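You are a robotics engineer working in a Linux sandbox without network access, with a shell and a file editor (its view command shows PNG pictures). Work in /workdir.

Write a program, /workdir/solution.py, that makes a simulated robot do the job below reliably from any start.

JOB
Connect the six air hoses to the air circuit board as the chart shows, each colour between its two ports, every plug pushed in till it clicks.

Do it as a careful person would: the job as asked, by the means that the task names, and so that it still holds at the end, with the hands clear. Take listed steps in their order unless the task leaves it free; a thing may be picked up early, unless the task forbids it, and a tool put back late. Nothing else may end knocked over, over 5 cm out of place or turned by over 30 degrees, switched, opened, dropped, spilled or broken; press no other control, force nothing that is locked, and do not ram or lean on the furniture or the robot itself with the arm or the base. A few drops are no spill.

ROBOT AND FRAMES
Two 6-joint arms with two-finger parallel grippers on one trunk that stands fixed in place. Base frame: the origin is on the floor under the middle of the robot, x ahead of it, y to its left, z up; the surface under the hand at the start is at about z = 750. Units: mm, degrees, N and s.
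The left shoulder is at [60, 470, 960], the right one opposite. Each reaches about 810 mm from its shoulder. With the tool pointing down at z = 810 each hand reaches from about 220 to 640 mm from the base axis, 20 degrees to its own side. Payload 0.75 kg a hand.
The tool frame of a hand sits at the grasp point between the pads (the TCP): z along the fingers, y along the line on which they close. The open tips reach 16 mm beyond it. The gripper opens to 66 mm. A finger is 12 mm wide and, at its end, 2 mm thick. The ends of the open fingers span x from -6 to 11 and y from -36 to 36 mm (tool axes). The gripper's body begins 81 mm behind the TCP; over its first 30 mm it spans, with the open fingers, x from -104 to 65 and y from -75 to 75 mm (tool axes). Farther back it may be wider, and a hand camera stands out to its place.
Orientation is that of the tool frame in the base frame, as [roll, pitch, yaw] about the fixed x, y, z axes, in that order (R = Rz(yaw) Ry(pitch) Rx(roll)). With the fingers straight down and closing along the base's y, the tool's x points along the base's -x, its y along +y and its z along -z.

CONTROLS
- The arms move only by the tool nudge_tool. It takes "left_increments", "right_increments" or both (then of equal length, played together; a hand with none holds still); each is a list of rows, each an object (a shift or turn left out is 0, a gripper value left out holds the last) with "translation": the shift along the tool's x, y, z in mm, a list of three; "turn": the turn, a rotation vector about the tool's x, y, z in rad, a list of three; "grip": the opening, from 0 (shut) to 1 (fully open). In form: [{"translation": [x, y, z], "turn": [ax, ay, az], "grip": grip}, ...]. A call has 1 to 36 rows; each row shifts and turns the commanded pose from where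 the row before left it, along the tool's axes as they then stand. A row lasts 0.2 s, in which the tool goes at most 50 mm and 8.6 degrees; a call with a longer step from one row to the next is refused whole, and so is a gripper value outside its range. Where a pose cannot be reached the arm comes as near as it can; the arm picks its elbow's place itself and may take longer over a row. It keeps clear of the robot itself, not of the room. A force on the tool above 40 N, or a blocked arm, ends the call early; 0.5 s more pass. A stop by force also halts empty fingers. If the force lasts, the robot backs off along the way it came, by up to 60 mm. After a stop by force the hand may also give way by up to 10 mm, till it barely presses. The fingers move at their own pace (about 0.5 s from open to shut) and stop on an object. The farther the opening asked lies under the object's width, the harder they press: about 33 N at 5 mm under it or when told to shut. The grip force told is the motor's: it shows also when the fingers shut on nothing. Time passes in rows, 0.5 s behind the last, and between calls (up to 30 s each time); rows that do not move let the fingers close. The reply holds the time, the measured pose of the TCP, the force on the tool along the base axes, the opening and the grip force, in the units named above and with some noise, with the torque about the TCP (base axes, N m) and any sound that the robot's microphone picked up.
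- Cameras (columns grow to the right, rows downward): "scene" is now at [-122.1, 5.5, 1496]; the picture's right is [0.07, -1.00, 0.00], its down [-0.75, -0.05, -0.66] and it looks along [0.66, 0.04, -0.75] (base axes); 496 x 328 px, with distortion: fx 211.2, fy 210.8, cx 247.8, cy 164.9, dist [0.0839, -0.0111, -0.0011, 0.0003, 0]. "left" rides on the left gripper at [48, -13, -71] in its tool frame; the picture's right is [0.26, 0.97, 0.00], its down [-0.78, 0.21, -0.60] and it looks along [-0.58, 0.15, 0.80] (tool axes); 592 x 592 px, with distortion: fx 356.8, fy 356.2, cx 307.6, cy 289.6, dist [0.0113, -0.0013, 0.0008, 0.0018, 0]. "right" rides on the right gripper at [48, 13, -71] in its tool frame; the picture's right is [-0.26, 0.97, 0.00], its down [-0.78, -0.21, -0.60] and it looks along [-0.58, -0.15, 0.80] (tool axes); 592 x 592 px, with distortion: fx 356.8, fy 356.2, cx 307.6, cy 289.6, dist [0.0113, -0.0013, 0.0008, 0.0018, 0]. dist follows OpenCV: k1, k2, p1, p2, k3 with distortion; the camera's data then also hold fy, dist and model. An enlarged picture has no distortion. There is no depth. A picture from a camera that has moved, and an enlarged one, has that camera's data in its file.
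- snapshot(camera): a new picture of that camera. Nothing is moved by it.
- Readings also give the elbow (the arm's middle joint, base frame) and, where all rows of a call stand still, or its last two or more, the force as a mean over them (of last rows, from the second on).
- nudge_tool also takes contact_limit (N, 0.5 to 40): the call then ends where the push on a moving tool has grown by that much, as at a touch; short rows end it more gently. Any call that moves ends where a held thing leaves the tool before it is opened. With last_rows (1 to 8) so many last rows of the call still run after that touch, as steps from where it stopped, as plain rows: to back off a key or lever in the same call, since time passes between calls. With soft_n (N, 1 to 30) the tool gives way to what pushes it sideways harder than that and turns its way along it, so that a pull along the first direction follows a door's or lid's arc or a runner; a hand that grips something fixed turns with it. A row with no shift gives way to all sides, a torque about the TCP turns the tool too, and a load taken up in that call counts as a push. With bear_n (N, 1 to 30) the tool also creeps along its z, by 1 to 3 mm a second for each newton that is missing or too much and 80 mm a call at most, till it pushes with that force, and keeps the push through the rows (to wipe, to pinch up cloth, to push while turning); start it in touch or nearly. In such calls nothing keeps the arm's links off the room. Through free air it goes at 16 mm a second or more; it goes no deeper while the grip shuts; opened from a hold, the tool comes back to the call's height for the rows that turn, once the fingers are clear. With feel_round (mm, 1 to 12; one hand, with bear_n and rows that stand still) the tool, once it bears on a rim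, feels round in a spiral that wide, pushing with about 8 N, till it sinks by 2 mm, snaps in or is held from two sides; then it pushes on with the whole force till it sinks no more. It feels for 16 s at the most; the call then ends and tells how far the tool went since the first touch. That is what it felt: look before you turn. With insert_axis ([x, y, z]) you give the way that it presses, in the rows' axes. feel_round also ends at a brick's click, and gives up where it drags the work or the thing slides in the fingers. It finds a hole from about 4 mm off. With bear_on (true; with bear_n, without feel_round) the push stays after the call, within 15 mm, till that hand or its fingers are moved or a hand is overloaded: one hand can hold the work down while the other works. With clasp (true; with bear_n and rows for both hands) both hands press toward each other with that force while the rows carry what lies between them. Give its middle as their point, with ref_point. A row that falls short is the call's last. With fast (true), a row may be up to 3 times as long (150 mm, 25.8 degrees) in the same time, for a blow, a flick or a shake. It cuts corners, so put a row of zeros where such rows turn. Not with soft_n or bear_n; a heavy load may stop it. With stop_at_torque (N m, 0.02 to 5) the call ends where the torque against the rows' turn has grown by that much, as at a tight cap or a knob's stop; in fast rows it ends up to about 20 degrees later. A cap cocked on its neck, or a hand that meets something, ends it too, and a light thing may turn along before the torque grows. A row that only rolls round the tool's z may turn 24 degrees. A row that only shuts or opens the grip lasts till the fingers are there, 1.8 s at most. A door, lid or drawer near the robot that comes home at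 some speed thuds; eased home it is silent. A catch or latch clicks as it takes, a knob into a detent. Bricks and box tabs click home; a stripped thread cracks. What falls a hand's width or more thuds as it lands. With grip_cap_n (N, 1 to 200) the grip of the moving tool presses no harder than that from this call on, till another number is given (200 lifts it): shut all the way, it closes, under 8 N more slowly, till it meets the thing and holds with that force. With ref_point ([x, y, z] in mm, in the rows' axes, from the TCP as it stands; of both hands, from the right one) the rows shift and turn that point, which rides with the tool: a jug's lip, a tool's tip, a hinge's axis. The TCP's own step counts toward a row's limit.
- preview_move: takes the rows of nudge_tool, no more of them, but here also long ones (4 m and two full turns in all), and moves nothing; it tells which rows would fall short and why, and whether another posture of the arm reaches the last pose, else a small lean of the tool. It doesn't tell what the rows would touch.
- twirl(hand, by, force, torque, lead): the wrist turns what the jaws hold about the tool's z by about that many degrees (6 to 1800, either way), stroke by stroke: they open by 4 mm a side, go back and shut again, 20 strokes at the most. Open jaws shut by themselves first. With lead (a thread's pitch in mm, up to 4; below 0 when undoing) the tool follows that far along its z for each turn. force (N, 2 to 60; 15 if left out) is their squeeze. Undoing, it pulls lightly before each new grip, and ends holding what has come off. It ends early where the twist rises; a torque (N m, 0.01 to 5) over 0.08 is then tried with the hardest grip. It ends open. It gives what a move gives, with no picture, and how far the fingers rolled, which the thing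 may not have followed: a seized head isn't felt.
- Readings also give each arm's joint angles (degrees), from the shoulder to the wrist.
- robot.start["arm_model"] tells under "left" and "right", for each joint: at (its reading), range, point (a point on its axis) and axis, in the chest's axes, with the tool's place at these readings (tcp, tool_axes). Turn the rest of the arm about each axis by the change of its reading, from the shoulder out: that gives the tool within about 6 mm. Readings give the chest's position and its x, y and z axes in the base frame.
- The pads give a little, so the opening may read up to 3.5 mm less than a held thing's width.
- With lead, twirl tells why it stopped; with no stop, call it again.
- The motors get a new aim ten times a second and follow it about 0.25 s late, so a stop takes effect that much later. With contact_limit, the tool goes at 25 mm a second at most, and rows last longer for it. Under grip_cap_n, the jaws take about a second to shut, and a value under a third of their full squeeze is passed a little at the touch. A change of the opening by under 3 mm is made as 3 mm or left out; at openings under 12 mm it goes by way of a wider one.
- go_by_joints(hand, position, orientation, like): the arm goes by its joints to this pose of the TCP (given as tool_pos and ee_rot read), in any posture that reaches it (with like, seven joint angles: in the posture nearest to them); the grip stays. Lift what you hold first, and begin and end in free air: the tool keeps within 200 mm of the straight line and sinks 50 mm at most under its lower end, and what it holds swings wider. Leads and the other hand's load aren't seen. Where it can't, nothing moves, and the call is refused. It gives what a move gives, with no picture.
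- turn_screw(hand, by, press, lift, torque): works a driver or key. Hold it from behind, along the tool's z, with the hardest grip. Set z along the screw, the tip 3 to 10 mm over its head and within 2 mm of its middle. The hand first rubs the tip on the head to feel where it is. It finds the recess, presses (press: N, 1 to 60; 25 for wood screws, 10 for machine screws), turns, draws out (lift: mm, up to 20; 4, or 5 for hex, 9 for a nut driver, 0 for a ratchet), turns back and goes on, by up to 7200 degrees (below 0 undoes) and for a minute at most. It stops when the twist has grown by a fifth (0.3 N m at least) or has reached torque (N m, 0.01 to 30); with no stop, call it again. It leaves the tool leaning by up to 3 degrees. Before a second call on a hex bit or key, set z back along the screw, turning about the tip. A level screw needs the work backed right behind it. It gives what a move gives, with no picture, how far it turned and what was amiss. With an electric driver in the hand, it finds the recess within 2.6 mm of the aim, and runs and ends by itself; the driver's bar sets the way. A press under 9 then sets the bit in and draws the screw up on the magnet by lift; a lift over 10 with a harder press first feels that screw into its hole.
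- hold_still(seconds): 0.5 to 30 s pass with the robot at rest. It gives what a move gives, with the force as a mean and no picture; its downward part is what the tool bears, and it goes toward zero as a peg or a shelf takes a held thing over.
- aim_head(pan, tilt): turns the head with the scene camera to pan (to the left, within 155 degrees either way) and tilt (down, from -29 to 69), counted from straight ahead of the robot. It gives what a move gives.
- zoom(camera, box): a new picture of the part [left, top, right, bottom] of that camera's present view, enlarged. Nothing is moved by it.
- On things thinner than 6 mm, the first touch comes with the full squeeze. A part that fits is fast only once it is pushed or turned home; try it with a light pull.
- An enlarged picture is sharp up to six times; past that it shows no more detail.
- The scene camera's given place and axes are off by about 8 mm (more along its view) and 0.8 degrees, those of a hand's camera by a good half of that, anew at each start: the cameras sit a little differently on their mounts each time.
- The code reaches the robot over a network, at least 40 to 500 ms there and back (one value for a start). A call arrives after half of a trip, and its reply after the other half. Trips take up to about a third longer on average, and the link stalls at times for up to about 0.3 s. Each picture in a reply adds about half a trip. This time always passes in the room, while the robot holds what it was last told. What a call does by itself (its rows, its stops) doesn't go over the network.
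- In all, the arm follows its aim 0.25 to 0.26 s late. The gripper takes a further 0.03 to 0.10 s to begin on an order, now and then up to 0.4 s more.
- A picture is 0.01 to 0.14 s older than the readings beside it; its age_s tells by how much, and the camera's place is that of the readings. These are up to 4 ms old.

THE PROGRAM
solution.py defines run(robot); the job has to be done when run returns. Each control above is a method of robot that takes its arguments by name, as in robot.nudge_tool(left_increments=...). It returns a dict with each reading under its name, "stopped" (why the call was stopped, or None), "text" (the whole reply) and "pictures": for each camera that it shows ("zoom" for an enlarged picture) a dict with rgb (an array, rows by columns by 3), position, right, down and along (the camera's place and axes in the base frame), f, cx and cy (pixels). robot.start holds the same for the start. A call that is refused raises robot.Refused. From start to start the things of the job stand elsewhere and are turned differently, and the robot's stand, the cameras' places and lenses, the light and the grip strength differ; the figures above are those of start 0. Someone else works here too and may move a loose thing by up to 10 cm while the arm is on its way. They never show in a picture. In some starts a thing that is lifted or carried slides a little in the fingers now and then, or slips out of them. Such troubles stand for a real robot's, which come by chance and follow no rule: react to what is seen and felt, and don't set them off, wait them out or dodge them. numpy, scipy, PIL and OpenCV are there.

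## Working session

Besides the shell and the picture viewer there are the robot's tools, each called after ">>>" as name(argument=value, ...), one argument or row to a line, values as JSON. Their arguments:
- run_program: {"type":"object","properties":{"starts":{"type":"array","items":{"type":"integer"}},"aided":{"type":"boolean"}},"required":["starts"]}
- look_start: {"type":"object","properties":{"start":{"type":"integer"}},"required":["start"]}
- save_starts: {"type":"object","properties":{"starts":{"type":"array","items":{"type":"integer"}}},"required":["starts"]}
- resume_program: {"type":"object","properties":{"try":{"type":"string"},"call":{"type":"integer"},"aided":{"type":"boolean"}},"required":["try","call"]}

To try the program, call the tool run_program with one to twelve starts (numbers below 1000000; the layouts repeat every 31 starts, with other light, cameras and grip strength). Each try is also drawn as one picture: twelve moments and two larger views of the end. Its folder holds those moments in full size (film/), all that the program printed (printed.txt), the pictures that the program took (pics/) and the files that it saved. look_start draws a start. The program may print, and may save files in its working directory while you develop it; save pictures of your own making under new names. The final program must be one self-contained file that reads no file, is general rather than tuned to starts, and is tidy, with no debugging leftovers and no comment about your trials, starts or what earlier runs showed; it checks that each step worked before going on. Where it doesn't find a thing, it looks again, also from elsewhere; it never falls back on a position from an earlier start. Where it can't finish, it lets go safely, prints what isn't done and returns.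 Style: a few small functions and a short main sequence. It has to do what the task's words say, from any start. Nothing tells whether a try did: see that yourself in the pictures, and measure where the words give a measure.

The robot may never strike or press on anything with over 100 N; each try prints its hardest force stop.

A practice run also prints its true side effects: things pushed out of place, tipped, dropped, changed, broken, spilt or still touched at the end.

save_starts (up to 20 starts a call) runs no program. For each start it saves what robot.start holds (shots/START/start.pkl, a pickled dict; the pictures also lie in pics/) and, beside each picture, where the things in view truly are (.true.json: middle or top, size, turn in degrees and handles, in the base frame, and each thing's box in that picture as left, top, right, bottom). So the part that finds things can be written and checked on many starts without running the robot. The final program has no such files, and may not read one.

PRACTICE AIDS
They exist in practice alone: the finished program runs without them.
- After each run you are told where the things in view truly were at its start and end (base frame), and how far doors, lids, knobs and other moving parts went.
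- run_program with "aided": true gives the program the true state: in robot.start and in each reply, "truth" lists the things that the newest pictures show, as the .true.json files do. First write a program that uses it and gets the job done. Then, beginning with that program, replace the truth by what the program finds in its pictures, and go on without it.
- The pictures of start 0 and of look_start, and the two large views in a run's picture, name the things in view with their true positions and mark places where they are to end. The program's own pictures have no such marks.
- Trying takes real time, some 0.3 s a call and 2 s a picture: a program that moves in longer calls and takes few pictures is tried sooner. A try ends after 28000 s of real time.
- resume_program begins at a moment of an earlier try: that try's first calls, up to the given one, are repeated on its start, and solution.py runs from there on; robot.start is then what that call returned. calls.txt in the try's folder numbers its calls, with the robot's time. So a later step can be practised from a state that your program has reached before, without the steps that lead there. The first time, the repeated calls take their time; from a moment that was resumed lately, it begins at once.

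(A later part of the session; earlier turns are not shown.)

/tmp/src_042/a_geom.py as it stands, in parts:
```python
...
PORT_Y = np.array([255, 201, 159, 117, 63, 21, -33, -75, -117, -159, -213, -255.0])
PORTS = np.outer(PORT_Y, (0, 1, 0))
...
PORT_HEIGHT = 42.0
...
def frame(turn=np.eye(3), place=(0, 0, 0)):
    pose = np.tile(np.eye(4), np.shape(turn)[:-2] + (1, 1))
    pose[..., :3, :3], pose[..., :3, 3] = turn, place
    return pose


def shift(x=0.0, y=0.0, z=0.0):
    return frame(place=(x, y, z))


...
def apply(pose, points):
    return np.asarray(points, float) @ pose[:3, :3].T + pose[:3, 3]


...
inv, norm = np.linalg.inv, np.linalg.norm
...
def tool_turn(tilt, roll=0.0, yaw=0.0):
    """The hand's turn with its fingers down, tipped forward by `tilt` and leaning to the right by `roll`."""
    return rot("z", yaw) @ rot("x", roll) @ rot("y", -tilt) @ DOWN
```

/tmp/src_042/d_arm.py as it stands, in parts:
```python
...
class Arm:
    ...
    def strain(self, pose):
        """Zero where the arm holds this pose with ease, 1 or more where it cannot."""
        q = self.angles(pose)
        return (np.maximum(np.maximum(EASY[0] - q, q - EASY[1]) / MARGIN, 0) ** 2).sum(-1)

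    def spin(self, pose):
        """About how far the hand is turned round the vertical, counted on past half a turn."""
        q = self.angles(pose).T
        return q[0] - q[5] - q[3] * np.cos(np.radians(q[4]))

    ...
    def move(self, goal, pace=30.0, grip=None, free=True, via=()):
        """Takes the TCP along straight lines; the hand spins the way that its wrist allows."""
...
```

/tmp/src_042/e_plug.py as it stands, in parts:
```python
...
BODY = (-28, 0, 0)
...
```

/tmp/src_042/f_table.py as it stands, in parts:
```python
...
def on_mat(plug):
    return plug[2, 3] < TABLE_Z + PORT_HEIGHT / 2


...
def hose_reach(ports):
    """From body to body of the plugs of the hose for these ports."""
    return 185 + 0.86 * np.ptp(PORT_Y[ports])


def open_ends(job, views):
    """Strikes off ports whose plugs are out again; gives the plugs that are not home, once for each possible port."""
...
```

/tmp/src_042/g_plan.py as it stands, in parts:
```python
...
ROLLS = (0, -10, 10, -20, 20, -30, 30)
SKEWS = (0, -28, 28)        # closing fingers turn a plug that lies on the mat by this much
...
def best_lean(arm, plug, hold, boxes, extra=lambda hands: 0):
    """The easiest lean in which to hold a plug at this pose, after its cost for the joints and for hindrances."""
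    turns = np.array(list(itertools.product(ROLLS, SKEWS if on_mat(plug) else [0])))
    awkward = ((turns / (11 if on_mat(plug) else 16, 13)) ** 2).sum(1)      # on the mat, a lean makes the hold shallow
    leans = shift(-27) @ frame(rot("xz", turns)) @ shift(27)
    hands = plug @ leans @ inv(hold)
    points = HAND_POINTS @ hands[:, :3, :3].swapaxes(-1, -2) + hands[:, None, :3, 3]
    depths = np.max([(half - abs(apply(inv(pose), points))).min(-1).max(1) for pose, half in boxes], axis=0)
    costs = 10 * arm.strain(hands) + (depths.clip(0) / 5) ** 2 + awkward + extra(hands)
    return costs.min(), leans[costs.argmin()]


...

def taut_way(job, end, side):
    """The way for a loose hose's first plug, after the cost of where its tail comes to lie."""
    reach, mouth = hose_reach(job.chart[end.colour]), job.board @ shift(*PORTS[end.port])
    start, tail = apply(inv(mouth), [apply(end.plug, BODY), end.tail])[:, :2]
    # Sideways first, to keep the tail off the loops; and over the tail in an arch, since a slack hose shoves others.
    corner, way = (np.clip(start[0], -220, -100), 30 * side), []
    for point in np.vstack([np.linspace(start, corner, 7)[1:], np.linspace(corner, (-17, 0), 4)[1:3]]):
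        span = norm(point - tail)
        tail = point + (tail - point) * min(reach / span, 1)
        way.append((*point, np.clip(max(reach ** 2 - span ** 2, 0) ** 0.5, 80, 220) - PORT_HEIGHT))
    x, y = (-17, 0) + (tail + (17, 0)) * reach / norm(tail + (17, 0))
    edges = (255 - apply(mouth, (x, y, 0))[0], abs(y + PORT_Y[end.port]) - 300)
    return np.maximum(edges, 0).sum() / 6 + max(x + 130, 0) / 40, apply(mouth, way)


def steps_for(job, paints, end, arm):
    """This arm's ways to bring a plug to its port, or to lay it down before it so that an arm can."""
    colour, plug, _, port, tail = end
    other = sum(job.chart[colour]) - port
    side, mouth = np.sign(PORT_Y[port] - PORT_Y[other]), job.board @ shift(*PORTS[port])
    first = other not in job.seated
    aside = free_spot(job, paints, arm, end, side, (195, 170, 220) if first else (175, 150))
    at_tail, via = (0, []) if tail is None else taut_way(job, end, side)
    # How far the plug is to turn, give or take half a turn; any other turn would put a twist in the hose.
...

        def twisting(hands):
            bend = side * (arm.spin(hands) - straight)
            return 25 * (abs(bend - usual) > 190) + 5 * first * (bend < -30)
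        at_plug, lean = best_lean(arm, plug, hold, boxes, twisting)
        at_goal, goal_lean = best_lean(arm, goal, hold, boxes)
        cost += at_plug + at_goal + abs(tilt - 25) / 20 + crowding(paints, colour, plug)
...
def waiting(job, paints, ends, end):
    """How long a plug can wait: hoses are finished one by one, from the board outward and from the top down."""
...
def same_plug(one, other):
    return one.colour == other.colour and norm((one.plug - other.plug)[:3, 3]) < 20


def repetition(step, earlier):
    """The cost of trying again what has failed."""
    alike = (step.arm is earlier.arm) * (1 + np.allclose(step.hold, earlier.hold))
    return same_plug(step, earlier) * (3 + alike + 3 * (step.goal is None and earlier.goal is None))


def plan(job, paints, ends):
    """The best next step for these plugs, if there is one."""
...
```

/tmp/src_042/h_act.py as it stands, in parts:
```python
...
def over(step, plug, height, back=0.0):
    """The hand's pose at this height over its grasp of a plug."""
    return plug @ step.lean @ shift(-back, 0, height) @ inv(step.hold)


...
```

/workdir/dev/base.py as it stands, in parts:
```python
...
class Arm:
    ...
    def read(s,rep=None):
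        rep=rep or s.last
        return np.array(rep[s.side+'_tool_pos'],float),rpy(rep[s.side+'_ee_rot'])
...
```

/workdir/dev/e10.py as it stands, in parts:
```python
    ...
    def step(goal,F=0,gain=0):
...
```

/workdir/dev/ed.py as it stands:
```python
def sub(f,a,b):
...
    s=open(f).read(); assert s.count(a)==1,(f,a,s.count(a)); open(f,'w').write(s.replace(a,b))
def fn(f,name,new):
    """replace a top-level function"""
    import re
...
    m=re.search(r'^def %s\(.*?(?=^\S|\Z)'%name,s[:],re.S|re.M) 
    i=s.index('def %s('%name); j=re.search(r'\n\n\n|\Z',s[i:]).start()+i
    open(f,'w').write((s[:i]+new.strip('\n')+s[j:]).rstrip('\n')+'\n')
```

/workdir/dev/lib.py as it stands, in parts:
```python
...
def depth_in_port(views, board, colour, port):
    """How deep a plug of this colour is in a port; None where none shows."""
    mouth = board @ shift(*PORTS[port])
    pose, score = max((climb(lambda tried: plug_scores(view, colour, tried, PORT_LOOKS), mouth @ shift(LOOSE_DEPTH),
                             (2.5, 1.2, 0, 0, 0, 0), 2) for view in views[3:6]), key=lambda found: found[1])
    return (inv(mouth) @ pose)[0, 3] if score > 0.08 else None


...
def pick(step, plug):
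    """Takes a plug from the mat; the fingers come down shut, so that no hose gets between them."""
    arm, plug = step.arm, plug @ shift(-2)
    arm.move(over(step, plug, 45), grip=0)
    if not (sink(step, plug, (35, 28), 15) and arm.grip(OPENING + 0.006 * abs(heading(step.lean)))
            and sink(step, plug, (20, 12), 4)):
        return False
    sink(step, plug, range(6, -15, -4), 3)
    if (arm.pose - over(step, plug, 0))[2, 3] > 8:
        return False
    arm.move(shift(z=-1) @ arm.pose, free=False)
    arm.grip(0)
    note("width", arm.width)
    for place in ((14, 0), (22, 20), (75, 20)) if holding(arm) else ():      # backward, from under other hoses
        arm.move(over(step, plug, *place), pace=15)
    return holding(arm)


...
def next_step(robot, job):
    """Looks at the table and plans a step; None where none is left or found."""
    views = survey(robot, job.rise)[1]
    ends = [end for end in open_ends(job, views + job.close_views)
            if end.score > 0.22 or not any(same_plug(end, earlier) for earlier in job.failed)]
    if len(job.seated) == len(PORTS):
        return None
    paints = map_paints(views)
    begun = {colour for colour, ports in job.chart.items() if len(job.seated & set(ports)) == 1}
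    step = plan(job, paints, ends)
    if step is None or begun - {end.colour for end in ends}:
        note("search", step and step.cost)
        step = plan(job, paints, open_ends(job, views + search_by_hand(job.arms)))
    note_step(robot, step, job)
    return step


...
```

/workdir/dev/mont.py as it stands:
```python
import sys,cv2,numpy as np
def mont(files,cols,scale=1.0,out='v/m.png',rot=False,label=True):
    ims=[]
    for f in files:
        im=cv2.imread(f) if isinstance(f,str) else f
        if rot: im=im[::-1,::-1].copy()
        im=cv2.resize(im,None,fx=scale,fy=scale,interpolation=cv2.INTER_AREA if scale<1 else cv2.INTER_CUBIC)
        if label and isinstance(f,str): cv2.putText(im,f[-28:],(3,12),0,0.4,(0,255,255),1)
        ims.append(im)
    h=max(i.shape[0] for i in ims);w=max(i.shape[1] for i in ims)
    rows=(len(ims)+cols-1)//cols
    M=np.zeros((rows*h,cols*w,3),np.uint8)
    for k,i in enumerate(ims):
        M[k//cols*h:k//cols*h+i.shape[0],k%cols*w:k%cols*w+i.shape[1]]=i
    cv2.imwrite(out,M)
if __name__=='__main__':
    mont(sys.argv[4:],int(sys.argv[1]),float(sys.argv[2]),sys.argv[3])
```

```bash
cd /workdir && cat src/d_arm.py src/e_plug.py; cat dev/dbg.py dev/mk.sh dev/ed.py dev/dep.py
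```

```text
# ---------------------------------------------------------------- the arms

TOOL_ON_WRIST = rot("y", -90) @ DOWN
# By how many degrees its aim has to lead each joint when it turns back and forth.
LEADS = np.array([(-0.2, -2.1, -0.55, -0.2, -0.2, -0.2), (0.2, 0.5, 0.5, 0.2, 0.2, 0.2)])
EASY = np.array([(-130, -30, 50, -90, 25, -150), (130, 85, 140, 90, 110, 150)])
MARGIN = np.array([20, 15, 25, 60, 15, 22])            # beyond the easy range of each joint
STIFFNESS = np.array([2.6, 4, 5, 0.8, 1.5, 0.3])       # N m per degree
ERROR_SPREAD = np.array([2, 2, 2, 2, 2, 2, 12, 12, 4, 4, 4, 4, 0.4, 0.4, 0.4])


class Arm:
    """Moves one hand to true poses: it allows for joint friction and for the readings' error."""

    def __init__(self, robot, side):
        self.robot, self.side, self.sign = robot, side, 1 if side == "left" else -1
        model = robot.start["arm_model"][side]
        points = np.array(model["point"] + [model["tcp"]])[[1, 3, 5, 7]]
        self.shoulder = points[0] + robot.start["chest position"]
        self.upper, self.fore, self.hand = norm(np.diff(points, axis=0), axis=1)
        self.error = np.zeros(15)       # of the six joints, the shoulder's place and the camera's mount
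        self.leads, self.clicked = LEADS.copy(), False
        self.take_readings(robot.start)
        self.command = self.motor_pose(self.q + LEADS.mean(0))
        self.mount = inv(self.read) @ View(robot.start["pictures"][side], np.ones(3)).pose
        self.sightings = []

    def motor_pose(self, q):
        forearm = rot("ZY", (q[0], q[1] + q[2] - 90))
        wrist = self.shoulder + rot("ZY", q[:2])[:, 2] * self.upper + forearm[:, 0] * self.fore
        turn = forearm @ rot("XYX", q[3:]) @ TOOL_ON_WRIST
        return frame(turn, wrist + turn[:, 2] * self.hand)

    def motor_angles(self, pose):
        reach = pose[..., :3, 3] - pose[..., :3, 2] * self.hand - self.shoulder
        x, y, z = np.moveaxis(reach, -1, 0)
        cosine = (x * x + y * y + z * z - self.upper ** 2 - self.fore ** 2) / (2 * self.upper * self.fore)
        elbow = np.arccos(np.clip(cosine, -1, 1))
        lean = np.arctan2(np.hypot(x, y), z) - np.arctan2(self.fore * np.sin(elbow),
                                                          self.upper + self.fore * np.cos(elbow))
        swing, lean, elbow = np.degrees([np.arctan2(y, x), lean, elbow])
        wrist = inv(rot("ZY", np.stack([swing, lean + elbow - 90], -1))) @ pose[..., :3, :3] @ TOOL_ON_WRIST.T
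        return np.concatenate([np.stack([swing, lean, elbow], -1),
                               Rotation.from_matrix(wrist).as_euler("XYX", degrees=True)], -1)

    def true_pose(self, q, error):
        return shift(*error[6:9]) @ self.motor_pose(q + error[:6])

    def angles(self, pose):
        return self.motor_angles(shift(*-self.error[6:9]) @ pose) - self.error[:6]

    @property
    def pose(self):
        return self.true_pose(self.q, self.error)

    def strain(self, pose):
        """Zero where the arm holds this pose with ease, 1 or more where it cannot."""
        q = self.angles(pose)
        return (np.maximum(np.maximum(EASY[0] - q, q - EASY[1]) / MARGIN, 0) ** 2).sum(-1)

    def spin(self, pose):
        """About how far the hand is turned round the vertical, counted on past half a turn."""
        q = self.angles(pose).T
        return q[0] - q[5] - q[3] * np.cos(np.radians(q[4]))

    def take_readings(self, reply):
        self.reply, self.joints = reply, reply[self.side + "_joint angles"]
        self.read = frame(rot("xyz", reply[self.side + "_ee_rot"]), reply[self.side + "_tool_pos"])
        self.q = self.motor_angles(self.read)
        self.width = reply[self.side + "_gripper_width"]
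        self.clicked = ("snap" in reply["text"] or self.clicked) and "pop" not in reply["text"]

    def rows(self, commands):
        """The rows that take the commanded pose through these joint angles."""
        rows, poses = [], [self.command, *map(self.motor_pose, commands)]
        for start, goal in itertools.pairwise(poses):
            step = untwist(inv(start) @ goal)
            count = int(max(norm(step[:3]) / 48, norm(step[3:]) / 8.4)) + 1
            for k in range(count):
                along = twist(np.r_[0, 0, 0, step[3:] * k / count])[:3, :3]
                rows.append({"translation": (step[:3] @ along / count).tolist(),
                             "turn": np.radians(step[3:] / count).tolist()})
        return rows

    def play(self, rows):
        """Tells whether these rows went without a stop."""
        for first in range(0, len(rows), 36):
            self.take_readings(self.robot.nudge_tool(**{self.side + "_increments": rows[first:first + 36]}))
            if self.reply["stopped"] or "short" in self.reply["text"]:
                note("STOP", self.side, [l[:150] for l in self.reply["text"].split("\n") if "stopped" in l or "short" in l])
                self.reset()
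                return False
        return True

    def send(self, commands, grip=None):
        """Plays these commanded joint angles; tells whether that went without a stop."""
        rows = self.rows(commands)
        if grip is not None:
            rows[0]["grip"] = grip
        if not self.play(rows):
            return False
        self.command = self.motor_pose(commands[-1])
        if norm((self.command - self.read)[:3, 3]) > 55:       # so far off, the robot would drop the aim itself
            self.reset()
        return True

    def reset(self):
        """Gives the motors a known aim at the place where the arm is."""
        command = self.motor_pose(self.q + self.leads.mean(0))
        angles = Rotation.from_matrix(command[:3, :3]).as_euler("xyz", degrees=True)
        self.command = self.read
        with contextlib.suppress(self.robot.Refused):
            self.take_readings(self.robot.go_by_joints(hand=self.side, position=command[:3, 3].tolist(),
                                                       orientation=angles.tolist(), like=self.joints))
            self.command = command

    def follow(self, path, grip=None, free=True, extra=0.0):
        """Goes through these joint angles, leading each joint; in free air it learns the leads."""
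        forth = np.clip(np.diff([self.q, *path], axis=0) / 0.08 + 0.5, 0, 1)
        done = self.send(path + self.leads[0] * (1 - forth) + self.leads[1] * forth + extra, grip)
        if done and free:
            learnt = 0.5 * np.array([1 - forth[-1], forth[-1]]) * np.clip(path[-1] - self.q, -1, 1)
            self.leads = np.clip(self.leads + learnt, LEADS - 1.5, LEADS + 1.5)
        return done

    def yielding(self, hold, *force):
        """The angles by which the joints give way when the held plug presses with this force, in its own axes."""
        plug = self.pose @ hold
        shifts = [(inv(plug) @ self.true_pose(self.q + turn, self.error) @ hold)[:len(force), 3]
                  for turn in 0.01 * np.eye(6)]
        return np.dot(shifts, force) / np.radians(0.01) / 1000 / STIFFNESS

    def rest(self, extra=0.0):
        """Holds still, with no joint about to move."""
        return self.send([self.q + self.leads.mean(0) + extra])

    def grip(self, opening):
        """Opens or shuts the fingers, again where a stop has halted them."""
        return any(self.play([{"grip": opening}]) for _ in range(3))

    def move(self, goal, pace=30.0, grip=None, free=True, via=()):
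        """Takes the TCP along straight lines; the hand spins the way that its wrist allows."""
        first, last = self.q, self.angles(goal)
        corners = np.array([self.pose[:3, 3], *via, goal[:3, 3]])
        gone = np.r_[0, norm(np.diff(corners, axis=0), axis=1).cumsum()]
        count = int(max(gone[-1], abs(last - first)[3:].max() * 4) / pace) + 1
        path = []
        for part in np.arange(1, count + 1) / count:
            q, place = first + (last - first) * part, [np.interp(part * gone[-1], gone, axis) for axis in corners.T]
            for _ in range(3):
                q[:3] = self.angles(frame(self.true_pose(q, self.error)[:3, :3], place))[:3]
            path.append(q)
        return self.follow(np.array(path), grip, free)

    def camera(self, q, error):
        return self.true_pose(q, error) @ self.mount @ twist(error[9:])

    def look(self):
        view = View(self.robot.snapshot(camera=self.side)["pictures"][self.side])
        self.told = view.pose
        self.q = self.motor_angles(self.told @ inv(self.mount))
        view.pose = self.camera(self.q, self.error)
        return view

    def look_close(self, view, point, size):
        """An enlarged part of the view that was just taken, round a point."""
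        middle = view.project(point)
        box = np.r_[middle - size / 2, middle + size / 2]
        close = View(self.robot.zoom(camera=self.side, box=box.tolist())["pictures"]["zoom"], view.mat)
        close.pose[:3, :3] = view.pose[:3, :3] @ self.told[:3, :3].T @ close.pose[:3, :3]
        close.pose[:3, 3] = view.pose[:3, 3]
        return close

    def calibrate(self, view, points, pixels, in_hand=False):
        """Fits the arm's errors to all sightings of known points, most closely to this new one, if it fits in."""
        sightings = [*self.sightings, (None if in_hand else self.q, points, pixels)]

        def misses(error):
            found = []
            for q, points, pixels in sightings:
                view.pose = self.mount @ twist(error[9:]) if q is None else self.camera(q, error)
                found.append((view.project(points) - pixels).ravel())
            return np.concatenate([*found[:-1], 3 * found[-1]])
        before = misses(self.error)[-pixels.size:] / 3
        error = least_squares(lambda e: np.r_[misses(e) / 1.5, e / ERROR_SPREAD], self.error).x
        fits = len(points) > 0 and abs(misses(error)).max() < 9
        note("cal", self.side, len(points), abs(before).max(initial=0).round(1), abs(misses(error)).max(initial=0).round(1), fits)
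        if fits:
            self.sightings, self.error = sightings, error
        view.pose = self.camera(self.q, self.error)
        return fits


FINGERTIP = (8, 0, 15.3)        # the lowest corner, with the hand tipped forward
FINGER_END = np.array([(8, 33, 15.3), (-4, 33, 15.3), (-10, 33, -5), (14, 42, -5)])


def finger_corners(view, mount):
    """The near corners of both open fingertips: points in the tool's frame, pixels, and how well they show."""
    view.pose, found = mount, []
    for outline in (FINGER_END, FINGER_END * (1, -1, 1)):
        pixels = view.project(outline)
        wedge = cv2.fillPoly(np.ones((51, 51), np.float32), [np.int32((pixels - pixels[0] + 25) * 16)], 0, shift=4)
        blue = view.at(pixels[0] + grid(np.arange(-75, 76), np.arange(-75, 76), 0)[..., 1::-1])[..., 2]
        _, score, _, at = cv2.minMaxLoc(cv2.matchTemplate(blue.clip(0.45, 0.75), wedge, cv2.TM_CCOEFF_NORMED))
        found.append((outline[0], pixels[0] + at - 50, score))
    return map(np.array, zip(*found))


# ---------------------------------------------------------------- the plugs
# A plug's frame: origin at its tip, x along it toward the tip.

PAINT = {"black": (0.52, 0.4, 0.34), "yellow": (2.29, 1.56, 0.38), "blue": (0.53, 0.73, 1.16),
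         "green": (0.62, 1.06, 0.54), "red": (1.75, 0.41, 0.37), "orange": (2.14, 0.9, 0.31),
         "brass": (1.05, 0.68, 0.3), "white": (2.3, 1.8, 1.45), "mat": (1.0, 1.0, 1.0), "shade": (0.5, 0.5, 0.5)}
COLOURS = list(PAINT)[:6]
PLUG_RADIUS = 6.0
BODY = (-28, 0, 0)


def shares(rgb):
    """How far each pixel looks like each of the paints, from 0 to 1."""
    def looks(colour):
        return np.concatenate([chroma(colour), 0.09 * np.log(colour.sum(-1, keepdims=True) + 0.01)], -1)
    seen = looks(rgb)
    likes = np.stack([np.exp(-((seen - paint) ** 2).sum(-1) / 0.07 ** 2)
                      for paint in looks(np.array(list(PAINT.values()), np.float32))], -1)
    return np.minimum(1.3 * likes / (likes.sum(-1, keepdims=True) + 0.01), 1)


def facing(poses, view):
    """These plug poses, rolled so that their z points toward the camera."""
    poses = np.array(poses)
    side = np.cross(view.pose[:3, 3] - poses[..., :3, 3], poses[..., :3, 0])
    poses[..., :3, 1] = side / norm(side, axis=-1, keepdims=True)
    poses[..., :3, 2] = np.cross(poses[..., :3, 0], poses[..., :3, 1])
    return poses


def pixels_on(view, poses, points):
    """Where these points show, on a plug at each of the poses."""
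    poses = facing(poses, view)
    return view.project(points @ poses[:, :3, :3].transpose(0, 2, 1) + poses[:, None, :3, 3]).astype(np.float32)


def patch(xs, ys, radius=0.0):
    points = grid(xs, ys, 0.0).reshape(-1, 3)
    points[:, 2] = np.sqrt(np.maximum(radius ** 2 - points[:, 1] ** 2, 0))
    return points


def arcs(x, radius, first, last, count):
    """Points round a plug on both sides, at angles counted from the side that faces the camera."""
    angles = np.radians(np.outer((1, -1), np.linspace(first, last, count)).ravel())
    return np.c_[np.full(2 * count, x), radius * np.sin(angles), radius * np.cos(angles)]


# Patches on and beside a plug, each rated by its shares of the plug's colour, brass and mat, plus a constant.
PLUG_LOOKS = ((patch(np.arange(-37, -19, 3.4), (-4.8, -2.4, 0, 2.4, 4.8), 6), (1, 0, 0, 0)),
              (patch(np.arange(-37, -19, 3.4), (-9, -7.2, 7.2, 9)), (-1.3, 0, 0, 1)),
              (patch((-18, -15.5, -13), (-4.5, -2, 2, 4.5), 6), (-0.1, 1, 0, 0.1)),
              (patch((-49, -45, -41), (-1, 1), 2), (0.6, 0, 0, 0.4)),
              (patch((-48, -44), (-6.5, -5, 5, 6.5)), (-0.8, -0.3, 0, 1)),
              (patch((-9, -6, -3), (-5, -3.5, 0, 3.5, 5)), (-0.6, -0.8, 0, 1)),
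              (patch((-40, -25, -10, 5), (-18, -13, 13, 18)), (0, 0, 0.9, 0.1)))
PORT_LOOKS = ((patch(np.arange(-37, -19, 3.4), (-3.5, 0, 3.5), 6), (1, 0, 0, 0)),
              (arcs(-38.5, 5.2, 80, 150, 5), (1, 0, 0, 0)),
              (arcs(-38, 7.2, 110, 150, 5), (-0.9, 0, 0, 1)),
              (patch((-46, -44), (-1.5, 1.5), 2.9), (0.7, 0, 0, 0.3)),
              (patch((-47, -45), (-5, -4, 4, 5)), (-0.7, 0, 0, 1)),
              (patch((-22, -20.5), (-3, 0, 3), 6), (0.7, 0, 0, 0.3)),
              (patch((-17.5, -15.5, -13.5), (-3, 0, 3), 6), (-0.25, 0.7, 0, 0.3)))


def plug_scores(view, colour, poses, looks=PLUG_LOOKS):
    """How well a plug of this colour at each of the poses explains the picture, up to 1."""
    layers = np.dstack([view.shares[..., [COLOURS.index(colour), 6]], view.shares[..., 8:].sum(-1).clip(0, 1)])
    scores = 1
    for points, weights in looks:
        seen = cv2.remap(layers, pixels_on(view, poses, points), None, cv2.INTER_LINEAR).mean(1)
        scores = scores * np.maximum(seen @ weights[:3] + weights[3], 0.01)
    return scores


def varied(pose, *ranges):
    """A plug's pose under all combinations of these three shifts and three turns about its body."""
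    return pose @ shift(-27) @ twist(np.array(list(itertools.product(*ranges)), float)) @ shift(27)


def climb(score, pose, steps, rounds):
    """Tries poses round this one, in ever finer steps."""
    for _ in range(rounds):
        poses = varied(pose, *[(-2 * s, -s, 0, s, 2 * s) if s else (0,) for s in steps])
        scores = score(poses)
        pose, steps = poses[scores.argmax()], np.divide(steps, 2)
    return pose, scores.max()


def find_plugs(view, colour, xs, ys):
    """The plugs of this colour that lie on the table within these bounds, with their scores."""
    plane = grid(np.arange(*xs, 2.0), np.arange(*ys, 2.0), TABLE_Z + PLUG_RADIUS)
    own = cv2.remap(view.shares[..., COLOURS.index(colour)], view.project(plane).astype(np.float32), None, 1)
    thick = cv2.GaussianBlur(own, (0, 0), 2) - cv2.GaussianBlur(own, (0, 0), 6)
    turns = np.array([frame(rot("z", yaw)) @ shift(x) for yaw in range(0, 360, 12) for x in (24, 29, 34)])
    found = []
    for middle in plane[(thick > 0.25) & (thick == cv2.dilate(thick, np.ones((7, 7))))]:
        poses = shift(*middle) @ turns
        pose = poses[plug_scores(view, colour, poses).argmax()]
        found.append(climb(lambda tried: plug_scores(view, colour, tried), pose, (2, 1.5, 0, 0, 0, 6), 3))
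    return [(pose, score) for pose, score in found if score > 0.1]


def plug_outline():
    """Points on the edges of a plug that is seen from behind, and the directions of these edges."""
    rings = np.vstack([arcs(x, radius, 6, last, count) for x, radius, last, count in (
        (-45.5, 2.9, 110, 6), (-39.7, 3.9, 90, 5), (-37.6, 6, 145, 12), (-18.5, 5.8, 66, 9), (-11.6, 5.7, 66, 7),
        (-0.7, 2.6, 70, 3))])
    sides = np.vstack([patch(range(-36, -20, 3), (-6, 6)), patch([-44.5], (-3.1, 3.1)), patch([-43], (-3.35, 3.35))])
    along_rings = np.cross((1, 0, 0), rings) / norm(rings[:, 1:], axis=1, keepdims=True)
    return np.vstack([rings, sides]), np.vstack([along_rings, 0 * sides + (1, 0, 0)])


def edge_maps(view):
    """How clearly an edge runs near each pixel, for each of twelve directions."""
    down, right = np.gradient(cv2.GaussianBlur(np.log(view.rgb + 0.1), (0, 0), 2), axis=(0, 1))
    slopes = np.float32([norm(down * np.cos(a) - right * np.sin(a), axis=-1) for a in np.arange(12) * np.pi / 12])
    clear = ((slopes - 2 * np.roll(slopes, 6, axis=0)) / 0.015).clip(0, 1)
    return np.array([cv2.blur(cv2.dilate(layer, np.ones((5, 5))), (7, 7)) for layer in clear])


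def edge_scores(view, edges, poses):
    """How much of a plug's outline lies on edges, for each of these poses."""
    points, tangents = plug_outline()
    pixels, ahead = (pixels_on(view, poses, these) for these in (points, points + tangents))
    run, rise = np.moveaxis(ahead - pixels, -1, 0)
    cols, rows = np.moveaxis(np.int32(pixels).clip(0, min(edges.shape[1:]) - 1), -1, 0)
    return edges[np.int32(np.round(np.arctan2(rise, run) * 12 / np.pi)) % 12, rows, cols].mean(1)


def trace_edges(view, pose):
    """Moves a plug's pose till its outline lies on the picture's edges; also gives the share that does."""
    points, tangents = plug_outline()
    scale = view.focal[0] / norm(apply(pose, (-25, 0, 0)) - view.pose[:3, 3])
    change = np.zeros(6)

    def outline(x, nudge=0.0):
        return view.project(apply(facing(pose @ shift(-27) @ twist(x) @ shift(27), view), points + nudge * tangents))
    for reach in (1.5, 1.0, 0.6):
        pixels = outline(change)
        normals = (outline(change, 0.1) - pixels)[:, ::-1] * (1, -1)
        normals *= scale / norm(normals, axis=1, keepdims=True)
        offsets = np.arange(-reach, reach + 0.01, 0.05)
        seen = cv2.GaussianBlur(view.at(pixels[:, None] + offsets[:, None] * normals[:, None]), (9, 1), 2)
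        slopes = norm(np.gradient(seen, axis=1), axis=-1) / (norm(seen, axis=-1).mean(1, keepdims=True) + 0.3)
        best = (slopes * np.exp(-0.5 * (offsets / reach) ** 2)).argmax(1)
        trust = np.clip(slopes[range(len(best)), best] / 0.03, 0, 1) * (abs(offsets[best]) < reach - 0.1)

        def misses(x):
            return trust * (((outline(x) - pixels) * normals).sum(1) / scale ** 2 - offsets[best])
        change = solve(misses, change, np.array([5, 2, 5, 1, 10, 5]), reach / 5)
    return pose @ shift(-27) @ twist(change) @ shift(27), np.mean((abs(misses(change)) < 0.15) & (trust > 0.5))


# ---- development aids
import pickle, time
np.set_printoptions(precision=1, suppress=True, linewidth=200)
LOG = open('notes.txt', 'w')
COUNT, CALL = [0], [0]
def note(*a, pic=None):
    print('  #%d' % CALL[0], *a, file=LOG, flush=True)
    if pic:
        v, pose = pic; COUNT[0] += 1
        im = np.clip(v.rgb*v.mat-6, 0, 255).astype('u1')[..., ::-1].copy()
        pickle.dump((im, v.mat, v.pose, v.focal, v.centre, pose), open('held%02d.pkl' % COUNT[0], 'wb'))
        for x in v.project(apply(facing(pose, v), np.vstack([plug_outline()[0], arcs(-1, 2.7, 0, 180, 12)]))):
            cv2.circle(im, tuple(int(u*4) for u in x), 8, (255, 0, 255), -1, shift=2)
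        cv2.imwrite('held%02d.jpg' % COUNT[0], im[::-1, ::-1])
def note_step(robot, s, job):
    arms, board, _, _, seated, failed, _ = job
    if s is None: print('NO STEP', file=LOG, flush=True); return
    roll = lambda m: round(np.degrees(np.arctan2(m[2, 1], m[2, 2])))
    t = max(a.reply['time_s'] for a in arms)
    print('STEP #%d t=%.0f' % (CALL[0], t), s.colour, PORT_NAMES[s.port], s.arm.side, 'cost %.1f' % s.cost, (s.plug@shift(-23))[:2, 3], round(heading(s.plug)),
          'tilt', round(np.degrees(np.arcsin(s.hold[2, 0]))), 'roll', roll(s.lean), 'SKEW'*int(abs(heading(s.lean))>5), 'RELAY'+' REV'*int(s.hold[0,0]>0) if s.goal is None else roll(inv(board)@s.goal), 'INPORT'*int(s.plug[2,3]>780), 'seated', len(seated), 'failed', len(failed), file=LOG, flush=True)
import glob, json, os
RESUME = None
class Spy:
    """Logs all calls; with RESUME = (run, call) the first calls are answered from that run's log."""
    def __init__(self, robot):
        self.robot, self.Refused, self.start, self.n, self.old = robot, robot.Refused, robot.start, 0, []
        self.file = open('spy.pkl', 'wb')
        if RESUME:
            self.old = load_spy(RESUME[0])[:RESUME[1] + 1]; self.start = self.restore(self.old[0][2])
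        self.record('start', {}, self.start)
    def restore(self, r):
        return dict(r, pictures={k: dict(p, rgb=cv2.imdecode(p['rgb'], 1)) for k, p in r.get('pictures', {}).items()})
    def record(self, name, kw, r):
        if r is not None:
            r = dict(r, pictures={k: dict(p, rgb=cv2.imencode('.png', p['rgb'], [cv2.IMWRITE_PNG_COMPRESSION, 1])[1]) for k, p in r.get('pictures', {}).items()})
        pickle.dump((name, kw, r), self.file); self.file.flush()
    def __getattr__(self, name):
        def call(**kw):
            self.n += 1; CALL[0] = self.n
            if self.n < len(self.old):
                assert self.old[self.n][0] == name, (self.n, name, self.old[self.n][0])
                pickle.dump(self.old[self.n], self.file)
                if self.old[self.n][2] is None: raise self.Refused('old')
                return self.restore(self.old[self.n][2])
            try: r = getattr(self.robot, name)(**kw)
            except self.Refused as e:
                self.record(name, kw, None); note('REFUSED', name, str(e)[:200]); raise
            self.record(name, kw, r)
            for l in r['text'].split('\n'):
                if l.startswith('heard'): note(l)
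            return r
        return call
def load_spy(run):
    out = []
    with open(glob.glob('/workdir/runs/%03d_*/spy.pkl' % run)[0], 'rb') as f:
        while True:
            try: out.append(pickle.load(f))
            except EOFError: return out
main = run
def run(robot): main(Spy(robot))
_follow = Arm.follow
FOLLOW = open('follow.pkl', 'wb')
def follow(self, path, grip=None, free=True, extra=0.0):
    q0, leads = self.q, self.leads.copy()
    r = _follow(self, path, grip, free, extra)
    pickle.dump((CALL[0], self.side, q0, np.array(path), leads, free, extra, self.motor_angles(self.command), self.q, r), FOLLOW); FOLLOW.flush()
    return r
Arm.follow = follow
#!/bin/bash
# mk.sh [experiment]: build solution.py from src (and an experiment that overrides run)
cd /workdir; cat src/*.py > solution.py; cp solution.py dev/lib.py
for f in "$@"; do cat $f >> solution.py; done
python3 -m py_compile solution.py
def sub(f,a,b):
    f='/workdir/src/'+f.replace('.py','')+'.py' if '/' not in f else f
    s=open(f).read(); assert s.count(a)==1,(f,a,s.count(a)); open(f,'w').write(s.replace(a,b))
def fn(f,name,new):
    """replace a top-level function"""
    import re
    f='/workdir/src/'+f.replace('.py','')+'.py'; s=open(f).read()
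    m=re.search(r'^def %s\(.*?(?=^\S|\Z)'%name,s[:],re.S|re.M) 
    i=s.index('def %s('%name); j=re.search(r'\n\n\n|\Z',s[i:]).start()+i
    open(f,'w').write((s[:i]+new.strip('\n')+s[j:]).rstrip('\n')+'\n')
import sys; sys.path.insert(0,'/workdir/dev')
from pl import *
def depth(views,colour,mouth):
    pose, score = max((climb(lambda tried: plug_scores(view, colour, tried, PORT_LOOKS), mouth @ shift(8),
                             (2.5, 1.2, 0, 0, 0, 0), 5) for view in views), key=lambda found: found[1])
    return (inv(mouth)@pose)[0,3],score
for d in sys.argv[1:]:
    S,B,arms,rise=setup(d);D={p:[] for p in range(12)}
    for n in surveys(S)[2:16]:
        vs=views_at(S,n,rise)
        for c in CH:
            for p in CH[c]:
                x,s=depth(vs[3:],c,B@shift(*PORTS[p]))
                if s>0.08: D[p].append(x)
    print(d,' '.join('%s %.1f%+.1f%+.1f'%(PORT_NAMES[p],v[0],min(v)-v[0],max(v)-v[0]) for p,v in D.items() if v))
    if d.endswith('11'): print(np.array(D[7]))
```

```bash
cd /workdir && cat dev/pl.py dev/top.py dev/sw.py; grep STEP runs/042_start17/notes.txt | cut -c1-150
```

```text
"""offline planner on recorded surveys: pl.py run[:call] ..."""
import sys,time; sys.path.insert(0,'/workdir/dev')
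from sp import *
CH={'black':[0,1],'yellow':[2,4],'blue':[3,7],'green':[5,6],'red':[8,11],'orange':[9,10]}
class R: pass
def setup(d):
    S=spy(d);r=R();r.start=dict(S[0][2],pictures={k:dict(p,rgb=cv2.imdecode(p['rgb'],1)) for k,p in S[0][2]['pictures'].items()})
    B=fit_board(survey_at(S,surveys(S)[0])[1][3:],board_of(d));rise=PORT_Z-B[2,3]
    arms=[Arm(r,s) for s in ('left','right')]
    L=[l for l in open('/workdir/runs/%s/notes.txt'%d) if re.match(r'\s+#\d+ \[',l)]
    for a,l in zip(arms,L): a.error=np.array(l.split('[')[1].split(']')[0].split(),float)
    return S,shift(z=rise)@B,arms,rise
def views_at(S,n,rise):
    sc,vs=survey_at(S,n)
    for v in vs: v.pose[:3,3]=sc.pose[:3,3]+(0,0,rise)
    return vs
if __name__=='__main__':
  for d in sys.argv[1:]:
    d,_,k=d.partition(':')
    S,B,arms,rise=setup(d)
    for n in ([max(x for x in surveys(S) if x<=int(k))] if k else surveys(S)[1:]):
        vs=views_at(S,n,rise)
        E=open_ports(vs,B)
        seated={p for c in CH for p in CH[c] if p not in E and depth_in_port(vs,B,c,p)}
        job=Job(arms,B,CH,0,seated,[],[]);W=[]
        lib.note=lambda *a:W.append(a[1]);t=time.time()
        s=plan(job,map_paints(vs),open_ends(job,vs))
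        roll=lambda m: round(np.degrees(np.arctan2(m[2,1],m[2,2])))
        print(d,n,'%.1fs'%(time.time()-t),len(seated),s and '%s %s %s %.1f %s %d roll %d skew %d %s %s'%(s.colour,PORT_NAMES[s.port],s.arm.side,s.cost,apply(inv(B)@s.plug,BODY)[:2],heading(s.plug),roll(s.lean),heading(s.lean),'RELAY'+' REV'*int(s.hold[0,0]>0) if s.goal is None else roll(s.goal),(s.via[:,2]-750).astype(int) if len(s.via) else ''),' '.join('%s%d'%(c[:3],w) for c,w in W[0].items()))
"""top view of the whole mat at these surveys: top.py run:call ..."""
import sys; sys.path.insert(0,'/workdir/dev')
from sp import *
from mont import mont
ims=[]
for d in sys.argv[1:]:
    d,_,k=d.partition(':')
    S=spy(d)
    ns=surveys(S)
    for n in (ns[1:] if k=='all' else [ns[-1] if not k else max(x for x in ns if x<=int(k))]):
        sc,vs=survey_at(S,n)
        P=grid(np.arange(640,130,-1.6),np.arange(510,-510,-1.6),756)
        im=sc.colours(P)
        for v in (vs[0],vs[2],vs[1],vs[3],vs[5],vs[4]):
            c=v.colours(P); m=cv2.erode((c.min(-1)>0.01).astype('u1'),np.ones((5,5)))>0; im[m]=c[m]
        im=np.clip(im*sc.mat-6,0,255).astype('u1')[...,::-1].copy()
        cv2.putText(im,'%s #%d'%(d,n),(3,im.shape[0]-5),0,0.5,(0,255,255),1);ims.append(im)
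mont(ims,2,1,'v/m.png')
"""how far plugs of other hoses moved in each step, and where the tail lay (board frame)"""
import sys; sys.path.insert(0,'/workdir/dev')
from sp import *
for d in sorted(sum((glob.glob('runs/%s*'%a if '_' not in a else 'runs/'+a) for a in sys.argv[1].split(',')),[])):
    d=d[5:];S=spy(d);B=board_of(d);ns=surveys(S)
    steps=[(int(l.split()[1][1:]),l.split()[3],l.split()[4]) for l in open('runs/%s/notes.txt'%d) if l.startswith('STEP')]
    def plugs(n):
        T={}
        for k in range(7):
            for x in S[n+k][2].get('truth') or []:
                if x['name'].endswith('plug'):
                    p=apply(inv(B),x['centre']);L=T.setdefault(x['name'].split()[0],[])
                    if all(norm(p-q)>5 for q in L): L.append(p)
        return T
    out=[]
    for c,col,port in steps:
        a=max(n for n in ns if n<=c);b=[n for n in ns if n>c]
        if not b: continue
        A,Z=plugs(a),plugs(b[0]);s=''
        for o in A:
            if o!=col and o in Z:
                for q in Z[o]:
                    m=min(A[o],key=lambda p:norm(p-q))
                    if len(A[o])==2 and norm(m-q)>15: s+=' %s%+d,%+d(x%d)'%(o[:3],*(q-m)[:2],q[0])
        tail=[q for q in Z.get(col,[]) if q[0]<-30]
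        if tail or s: out.append('%s>%s%s%s'%(col[:3],port,' t%d'%tail[0][0] if tail else '',s))
    print(d,'edge %d'%(205-B[0,3]),' | '.join(out))
STEP #40 t=45 yellow 2 left cost 5.7 [515.7 179.5] 83 tilt 25 roll -10  0  seated 0 failed 0
STEP #97 t=123 yellow IN left cost 4.3 [464.  -78.3] -57 tilt 35 roll 0  -10  seated 1 failed 0
STEP #150 t=195 black G left cost 0.6 [444.3 237.3] 87 tilt 25 roll 0  0  seated 2 failed 0
STEP #202 t=266 black 1 left cost 4.0 [432.2  56.4] -72 tilt 25 roll 0  0  seated 3 failed 0
STEP #268 t=360 black 1 left cost 3.5 [371.1 126.4] -102 tilt 25 roll 0  0  seated 1 failed 1
STEP #320 t=432 blue P right cost 4.7 [ 458.8 -203.4] -83 tilt 25 roll 0  0  seated 2 failed 1
STEP #370 t=499 blue 3 left cost 3.9 [400.5 117.3] 75 tilt 25 roll 0  -10  seated 3 failed 1
STEP #420 t=564 yellow 2 left cost 6.2 [364.1  28.7] -33 tilt 25 roll -10  0  seated 4 failed 1
STEP #470 t=628 yellow IN left cost 4.7 [506.9 233.4] -3 tilt 35 roll 10  -10  seated 5 failed 1
STEP #526 t=697 orange UP right cost 2.1 [ 293.5 -331. ] -107 tilt 15 roll 0  0  seated 6 failed 1
STEP #575 t=762 orange B right cost 1.6 [ 348.1 -150.6] 129 tilt 25 roll 0  0  seated 7 failed 1
STEP #626 t=830 red DOWN right cost 3.5 [ 243.7 -212. ] -105 tilt 25 roll -10  0  seated 8 failed 1
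STEP #676 t=895 red A right cost 1.6 [ 316.8 -140.6] 108 tilt 25 roll 0  0  seated 9 failed 1
STEP #727 t=961 green OUT left cost 8.9 [329.7 298.2] 72 tilt 35 roll 0  -20  seated 10 failed 1
STEP #778 t=1027 green X right cost 9.8 [ 328. -117.] -149 tilt 25 roll -20 SKEW 0  seated 11 failed 1
STEP #812 t=1078 green X right cost 2.8 [357.7 -99.7] -108 tilt 15 roll -10  10  seated 11 failed 2
```

```bash
cd /workdir && python3 dev/top.py 042_start17:40 042_start17:150 042_start17:202 042_start17:268
```

```text
(no output)
```

View /workdir/v/m.png

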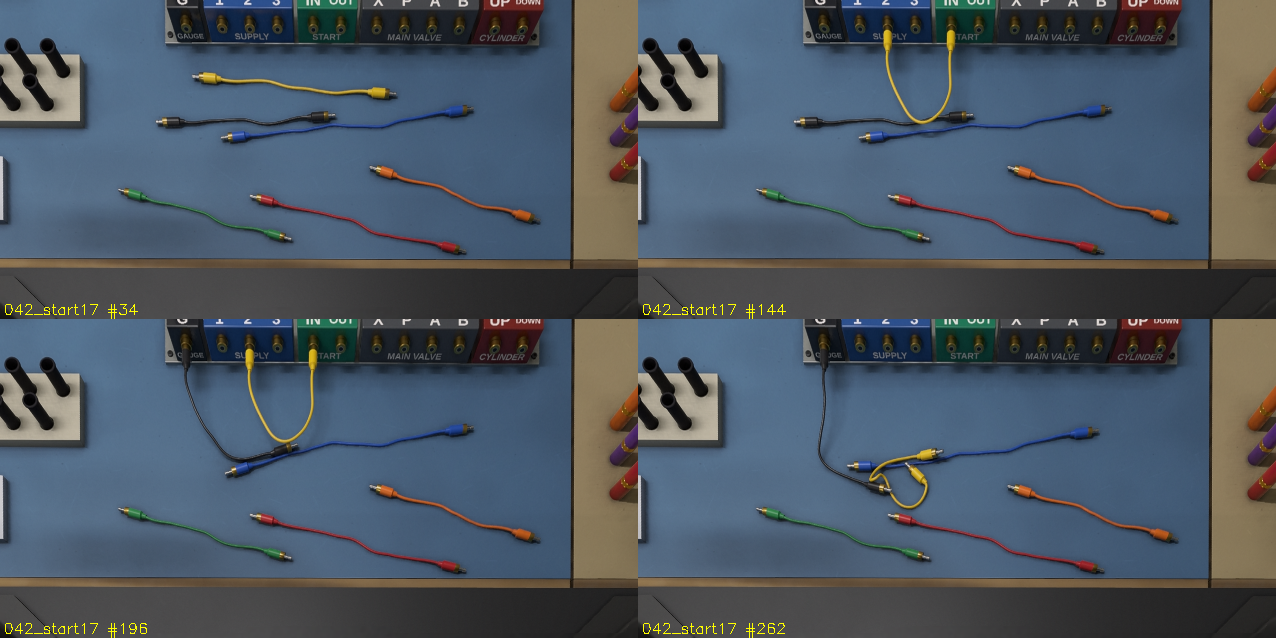

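```bash
cd /workdir && cat > /tmp/e1.py <<'EOF'
import sys; sys.path.insert(0,'/workdir/dev')
from ed import *
# A
sub('g_plan','''    turns = np.array(list(itertools.product(ROLLS, SKEWS if on_mat(plug) else [0])))
''','''    turns = np.array(list(itertools.product(ROLLS[:5], SKEWS) if on_mat(plug) else itertools.product(ROLLS, [0])))
''')
sub('h_act','''    if (arm.pose - over(step, plug, 0))[2, 3] > 8:
        return False
    arm.move(shift(z=-1) @ arm.pose, free=False)
''','''    if (arm.pose - over(step, plug, 0))[2, 3] > 7.5 + 14 * slant:
        return False
    arm.move(shift(z=-1 - 6 * slant) @ arm.pose, free=False)
''')
sub('h_act','''    arm, plug = step.arm, plug @ shift(-2)
''','''    arm, plug, slant = step.arm, plug @ shift(-2), abs(step.lean[2, 1])
''')
# C
fn('g_plan','taut_way','''
def tail_cost(job, port, tail):
    """The cost of a plug that comes to lie here, counted from this port: near an edge, the board or other loops."""
    x, y = tail
    edges = (255 - apply(job.board, (x, y + PORT_Y[port], 0))[0], abs(y + PORT_Y[port]) - 300)
    behind_loop = any(abs(PORT_Y[leg] - PORT_Y[port] - y / 2) < abs(y / 2) + 25 for leg in job.seated)
    return np.maximum(edges, 0).sum() / 6 + max(x + 130, 0) / 40 + behind_loop * np.clip((x + 185) / 4, 0, 8)


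def taut_way(job, arm, end, side):
    """The best way for a loose hose's first plug, after its cost; the hose stays taut, as a slack one shoves others."""
    reach, mouth = hose_reach(job.chart[end.colour]), job.board @ shift(*PORTS[end.port])
    start, first_tail = apply(inv(mouth), [apply(end.plug, BODY), end.tail])[:, :2]
    stop, rated = np.array([-17, 0]), []
    for corner in itertools.product((np.clip(start[0], -220, -100), -210), (30 * side, -120, 120), (80, 205)):
        way = np.vstack([np.linspace((*start, 80), corner, 7), np.linspace(corner, (*stop, 80), 4)[1:]])
        tail, cost = first_tail, norm(np.diff(way, axis=0), axis=1).sum() / 150
        for point in way:
            span = norm(tail - point[:2]) + 1e-6
            point[2] = np.clip(max(reach ** 2 - span ** 2, 0) ** 0.5, point[2], 220)
            tail = point[:2] + (tail - point[:2]) * min((reach ** 2 - point[2] ** 2) ** 0.5 / span, 1)
        way = apply(mouth, way - (0, 0, PORT_HEIGHT))[1:-1]
        cost += tail_cost(job, end.port, stop + (tail - stop) * reach / norm(tail - stop))
        rated.append((cost + 10 * arm.strain(frame(tool_turn(15), way[5])), way))
    return min(rated, key=lambda pair: pair[0])
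''')
sub('g_plan','taut_way(job, end, side)\n    # How','taut_way(job, arm, end, side)\n    # How')
# B
fn('g_plan','repetition','''
def repetition(job, end, arm, hands):
    """The cost of taking a plug again that has been tried, the more so with the hand as it was then."""
    cost = 0
    for earlier in filter(partial(same_plug, end), job.failed):
        turns = Rotation.from_matrix((earlier.hold @ inv(earlier.plug @ earlier.lean) @ hands)[:, :3, :3])
        cost += 2 + 3 * (1 + (arm is earlier.arm)) * np.exp(-(np.degrees(turns.magnitude()) / 25) ** 2)
    return cost
''')
EOF
python3 /tmp/e1.py; grep -n "def same_plug" -A 22 src/g_plan.py
```

```text
137:def same_plug(one, other):
138-    return one.colour == other.colour and norm((one.plug - other.plug)[:3, 3]) < 20
139-
140-
141-def repetition(job, end, arm, hands):
142-    """The cost of taking a plug again that has been tried, the more so with the hand as it was then."""
143-    cost = 0
144-    for earlier in filter(partial(same_plug, end), job.failed):
145-        turns = Rotation.from_matrix((earlier.hold @ inv(earlier.plug @ earlier.lean) @ hands)[:, :3, :3])
146-        cost += 2 + 3 * (1 + (arm is earlier.arm)) * np.exp(-(np.degrees(turns.magnitude()) / 25) ** 2)
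147-    return cost
148-
149-
150-def plan(job, paints, ends):
151-    """The best next step for these plugs, if there is one."""
152-    rated = []
153-    for end in ends:
154-        wait = waiting(job, paints, ends, end) - 3 * end.score
155-        rated += [(step.cost + wait + sum(repetition(step, earlier) for earlier in job.failed), step)
156-                  for arm in job.arms for step in steps_for(job, paints, end, arm) if step.cost < 40]
157-    note("waits", {e.colour: round(waiting(job, paints, ends, e)) for e in ends[::-1]})
158-    return min(rated, key=lambda pair: pair[0], default=(0, None))[1]
```

```bash
cd /workdir && cat > /tmp/e2.py <<'EOF'
import sys; sys.path.insert(0,'/workdir/dev')
from ed import *
s=open('src/g_plan.py').read()
i=s.index('def same_plug'); j=s.index('def plan(')
s=s[:i]+s[j:]
s=s.replace('def steps_for(','''def earlier_tries(job, end):
    """The steps that went for this plug where it lies and didn't bring it home."""
    return [step for step in job.failed if step.colour == end.colour and norm((step.plug - end.plug)[:3, 3]) < 20]


def repetition(tries, arm, hands):
    """The cost of holding the hand about as in these earlier tries."""
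    cost = 0
    for step in tries:
        turns = Rotation.from_matrix((step.hold @ inv(step.plug @ step.lean) @ hands)[:, :3, :3])
        cost += (6 if arm is step.arm else 3) * np.exp(-(np.degrees(turns.magnitude()) / 25) ** 2)
    return cost


def steps_for(''')
s=s.replace('''        def twisting(hands):
            bend = side * (arm.spin(hands) - straight)
            return 25 * (abs(bend - usual) > 190) + 5 * first * (bend < -30)
        at_plug, lean = best_lean(arm, plug, hold, boxes, twisting)
''','''        def drawbacks(hands):
            bend = side * (arm.spin(hands) - straight)
            twisting = 25 * (abs(bend - usual) > 190) + 5 * first * (bend < -30)
            return twisting + repetition(earlier_tries(job, end), arm, hands)
        at_plug, lean = best_lean(arm, plug, hold, boxes, drawbacks)
''')
s=s.replace('''        wait = waiting(job, paints, ends, end) - 3 * end.score
        rated += [(step.cost + wait + sum(repetition(step, earlier) for earlier in job.failed), step)
''','''        tries = earlier_tries(job, end)
        wait = waiting(job, paints, ends, end) - 3 * end.score + 2 * len(tries)
        rated += [(step.cost + wait + 3 * sum(step.goal is None and other.goal is None for other in tries), step)
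''')
open('src/g_plan.py','w').write(s)
sub('i_job','''    ends = [end for end in open_ends(job, views + job.close_views)
            if end.score > 0.22 or not any(same_plug(end, earlier) for earlier in job.failed)]
''','''    ends = [end for end in open_ends(job, views + job.close_views) if end.score > 0.22 or not earlier_tries(job, end)]
''')
# D
sub('f_table','(2.5, 1.2, 0, 0, 0, 0), 2) for view in views[3:6])','(2.5, 1.2, 0, 0, 0, 0), 5) for view in views[3:6])')
EOF
python3 /tmp/e2.py; grep -n "seated" src/*.py
```

```text
src/f_table.py:7:Job = collections.namedtuple("Job", "arms board chart rise seated failed close_views")
src/f_table.py:98:        job.seated.difference_update(port for port in ports if port in empty or (depths[port] or 99) < LOOSE_DEPTH + 2)
src/f_table.py:99:        wanted = [port for port in ports if port not in job.seated]
src/g_plan.py:29:            *((job.board @ shift(-35, PORT_Y[port]), (43, 12, 12)) for port in job.seated)]
src/g_plan.py:61:    behind_loop = any(abs(PORT_Y[leg] - PORT_Y[port] - y / 2) < abs(y / 2) + 25 for leg in job.seated)
src/g_plan.py:102:    first = other not in job.seated
src/i_job.py:12:    if len(job.seated) == len(PORTS):
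src/i_job.py:15:    begun = {colour for colour, ports in job.chart.items() if len(job.seated & set(ports)) == 1}
src/i_job.py:38:            job.seated.add(step.port)
src/i_job.py:41:    left = [name for port, name in enumerate(PORT_NAMES) if port not in job.seated]
```

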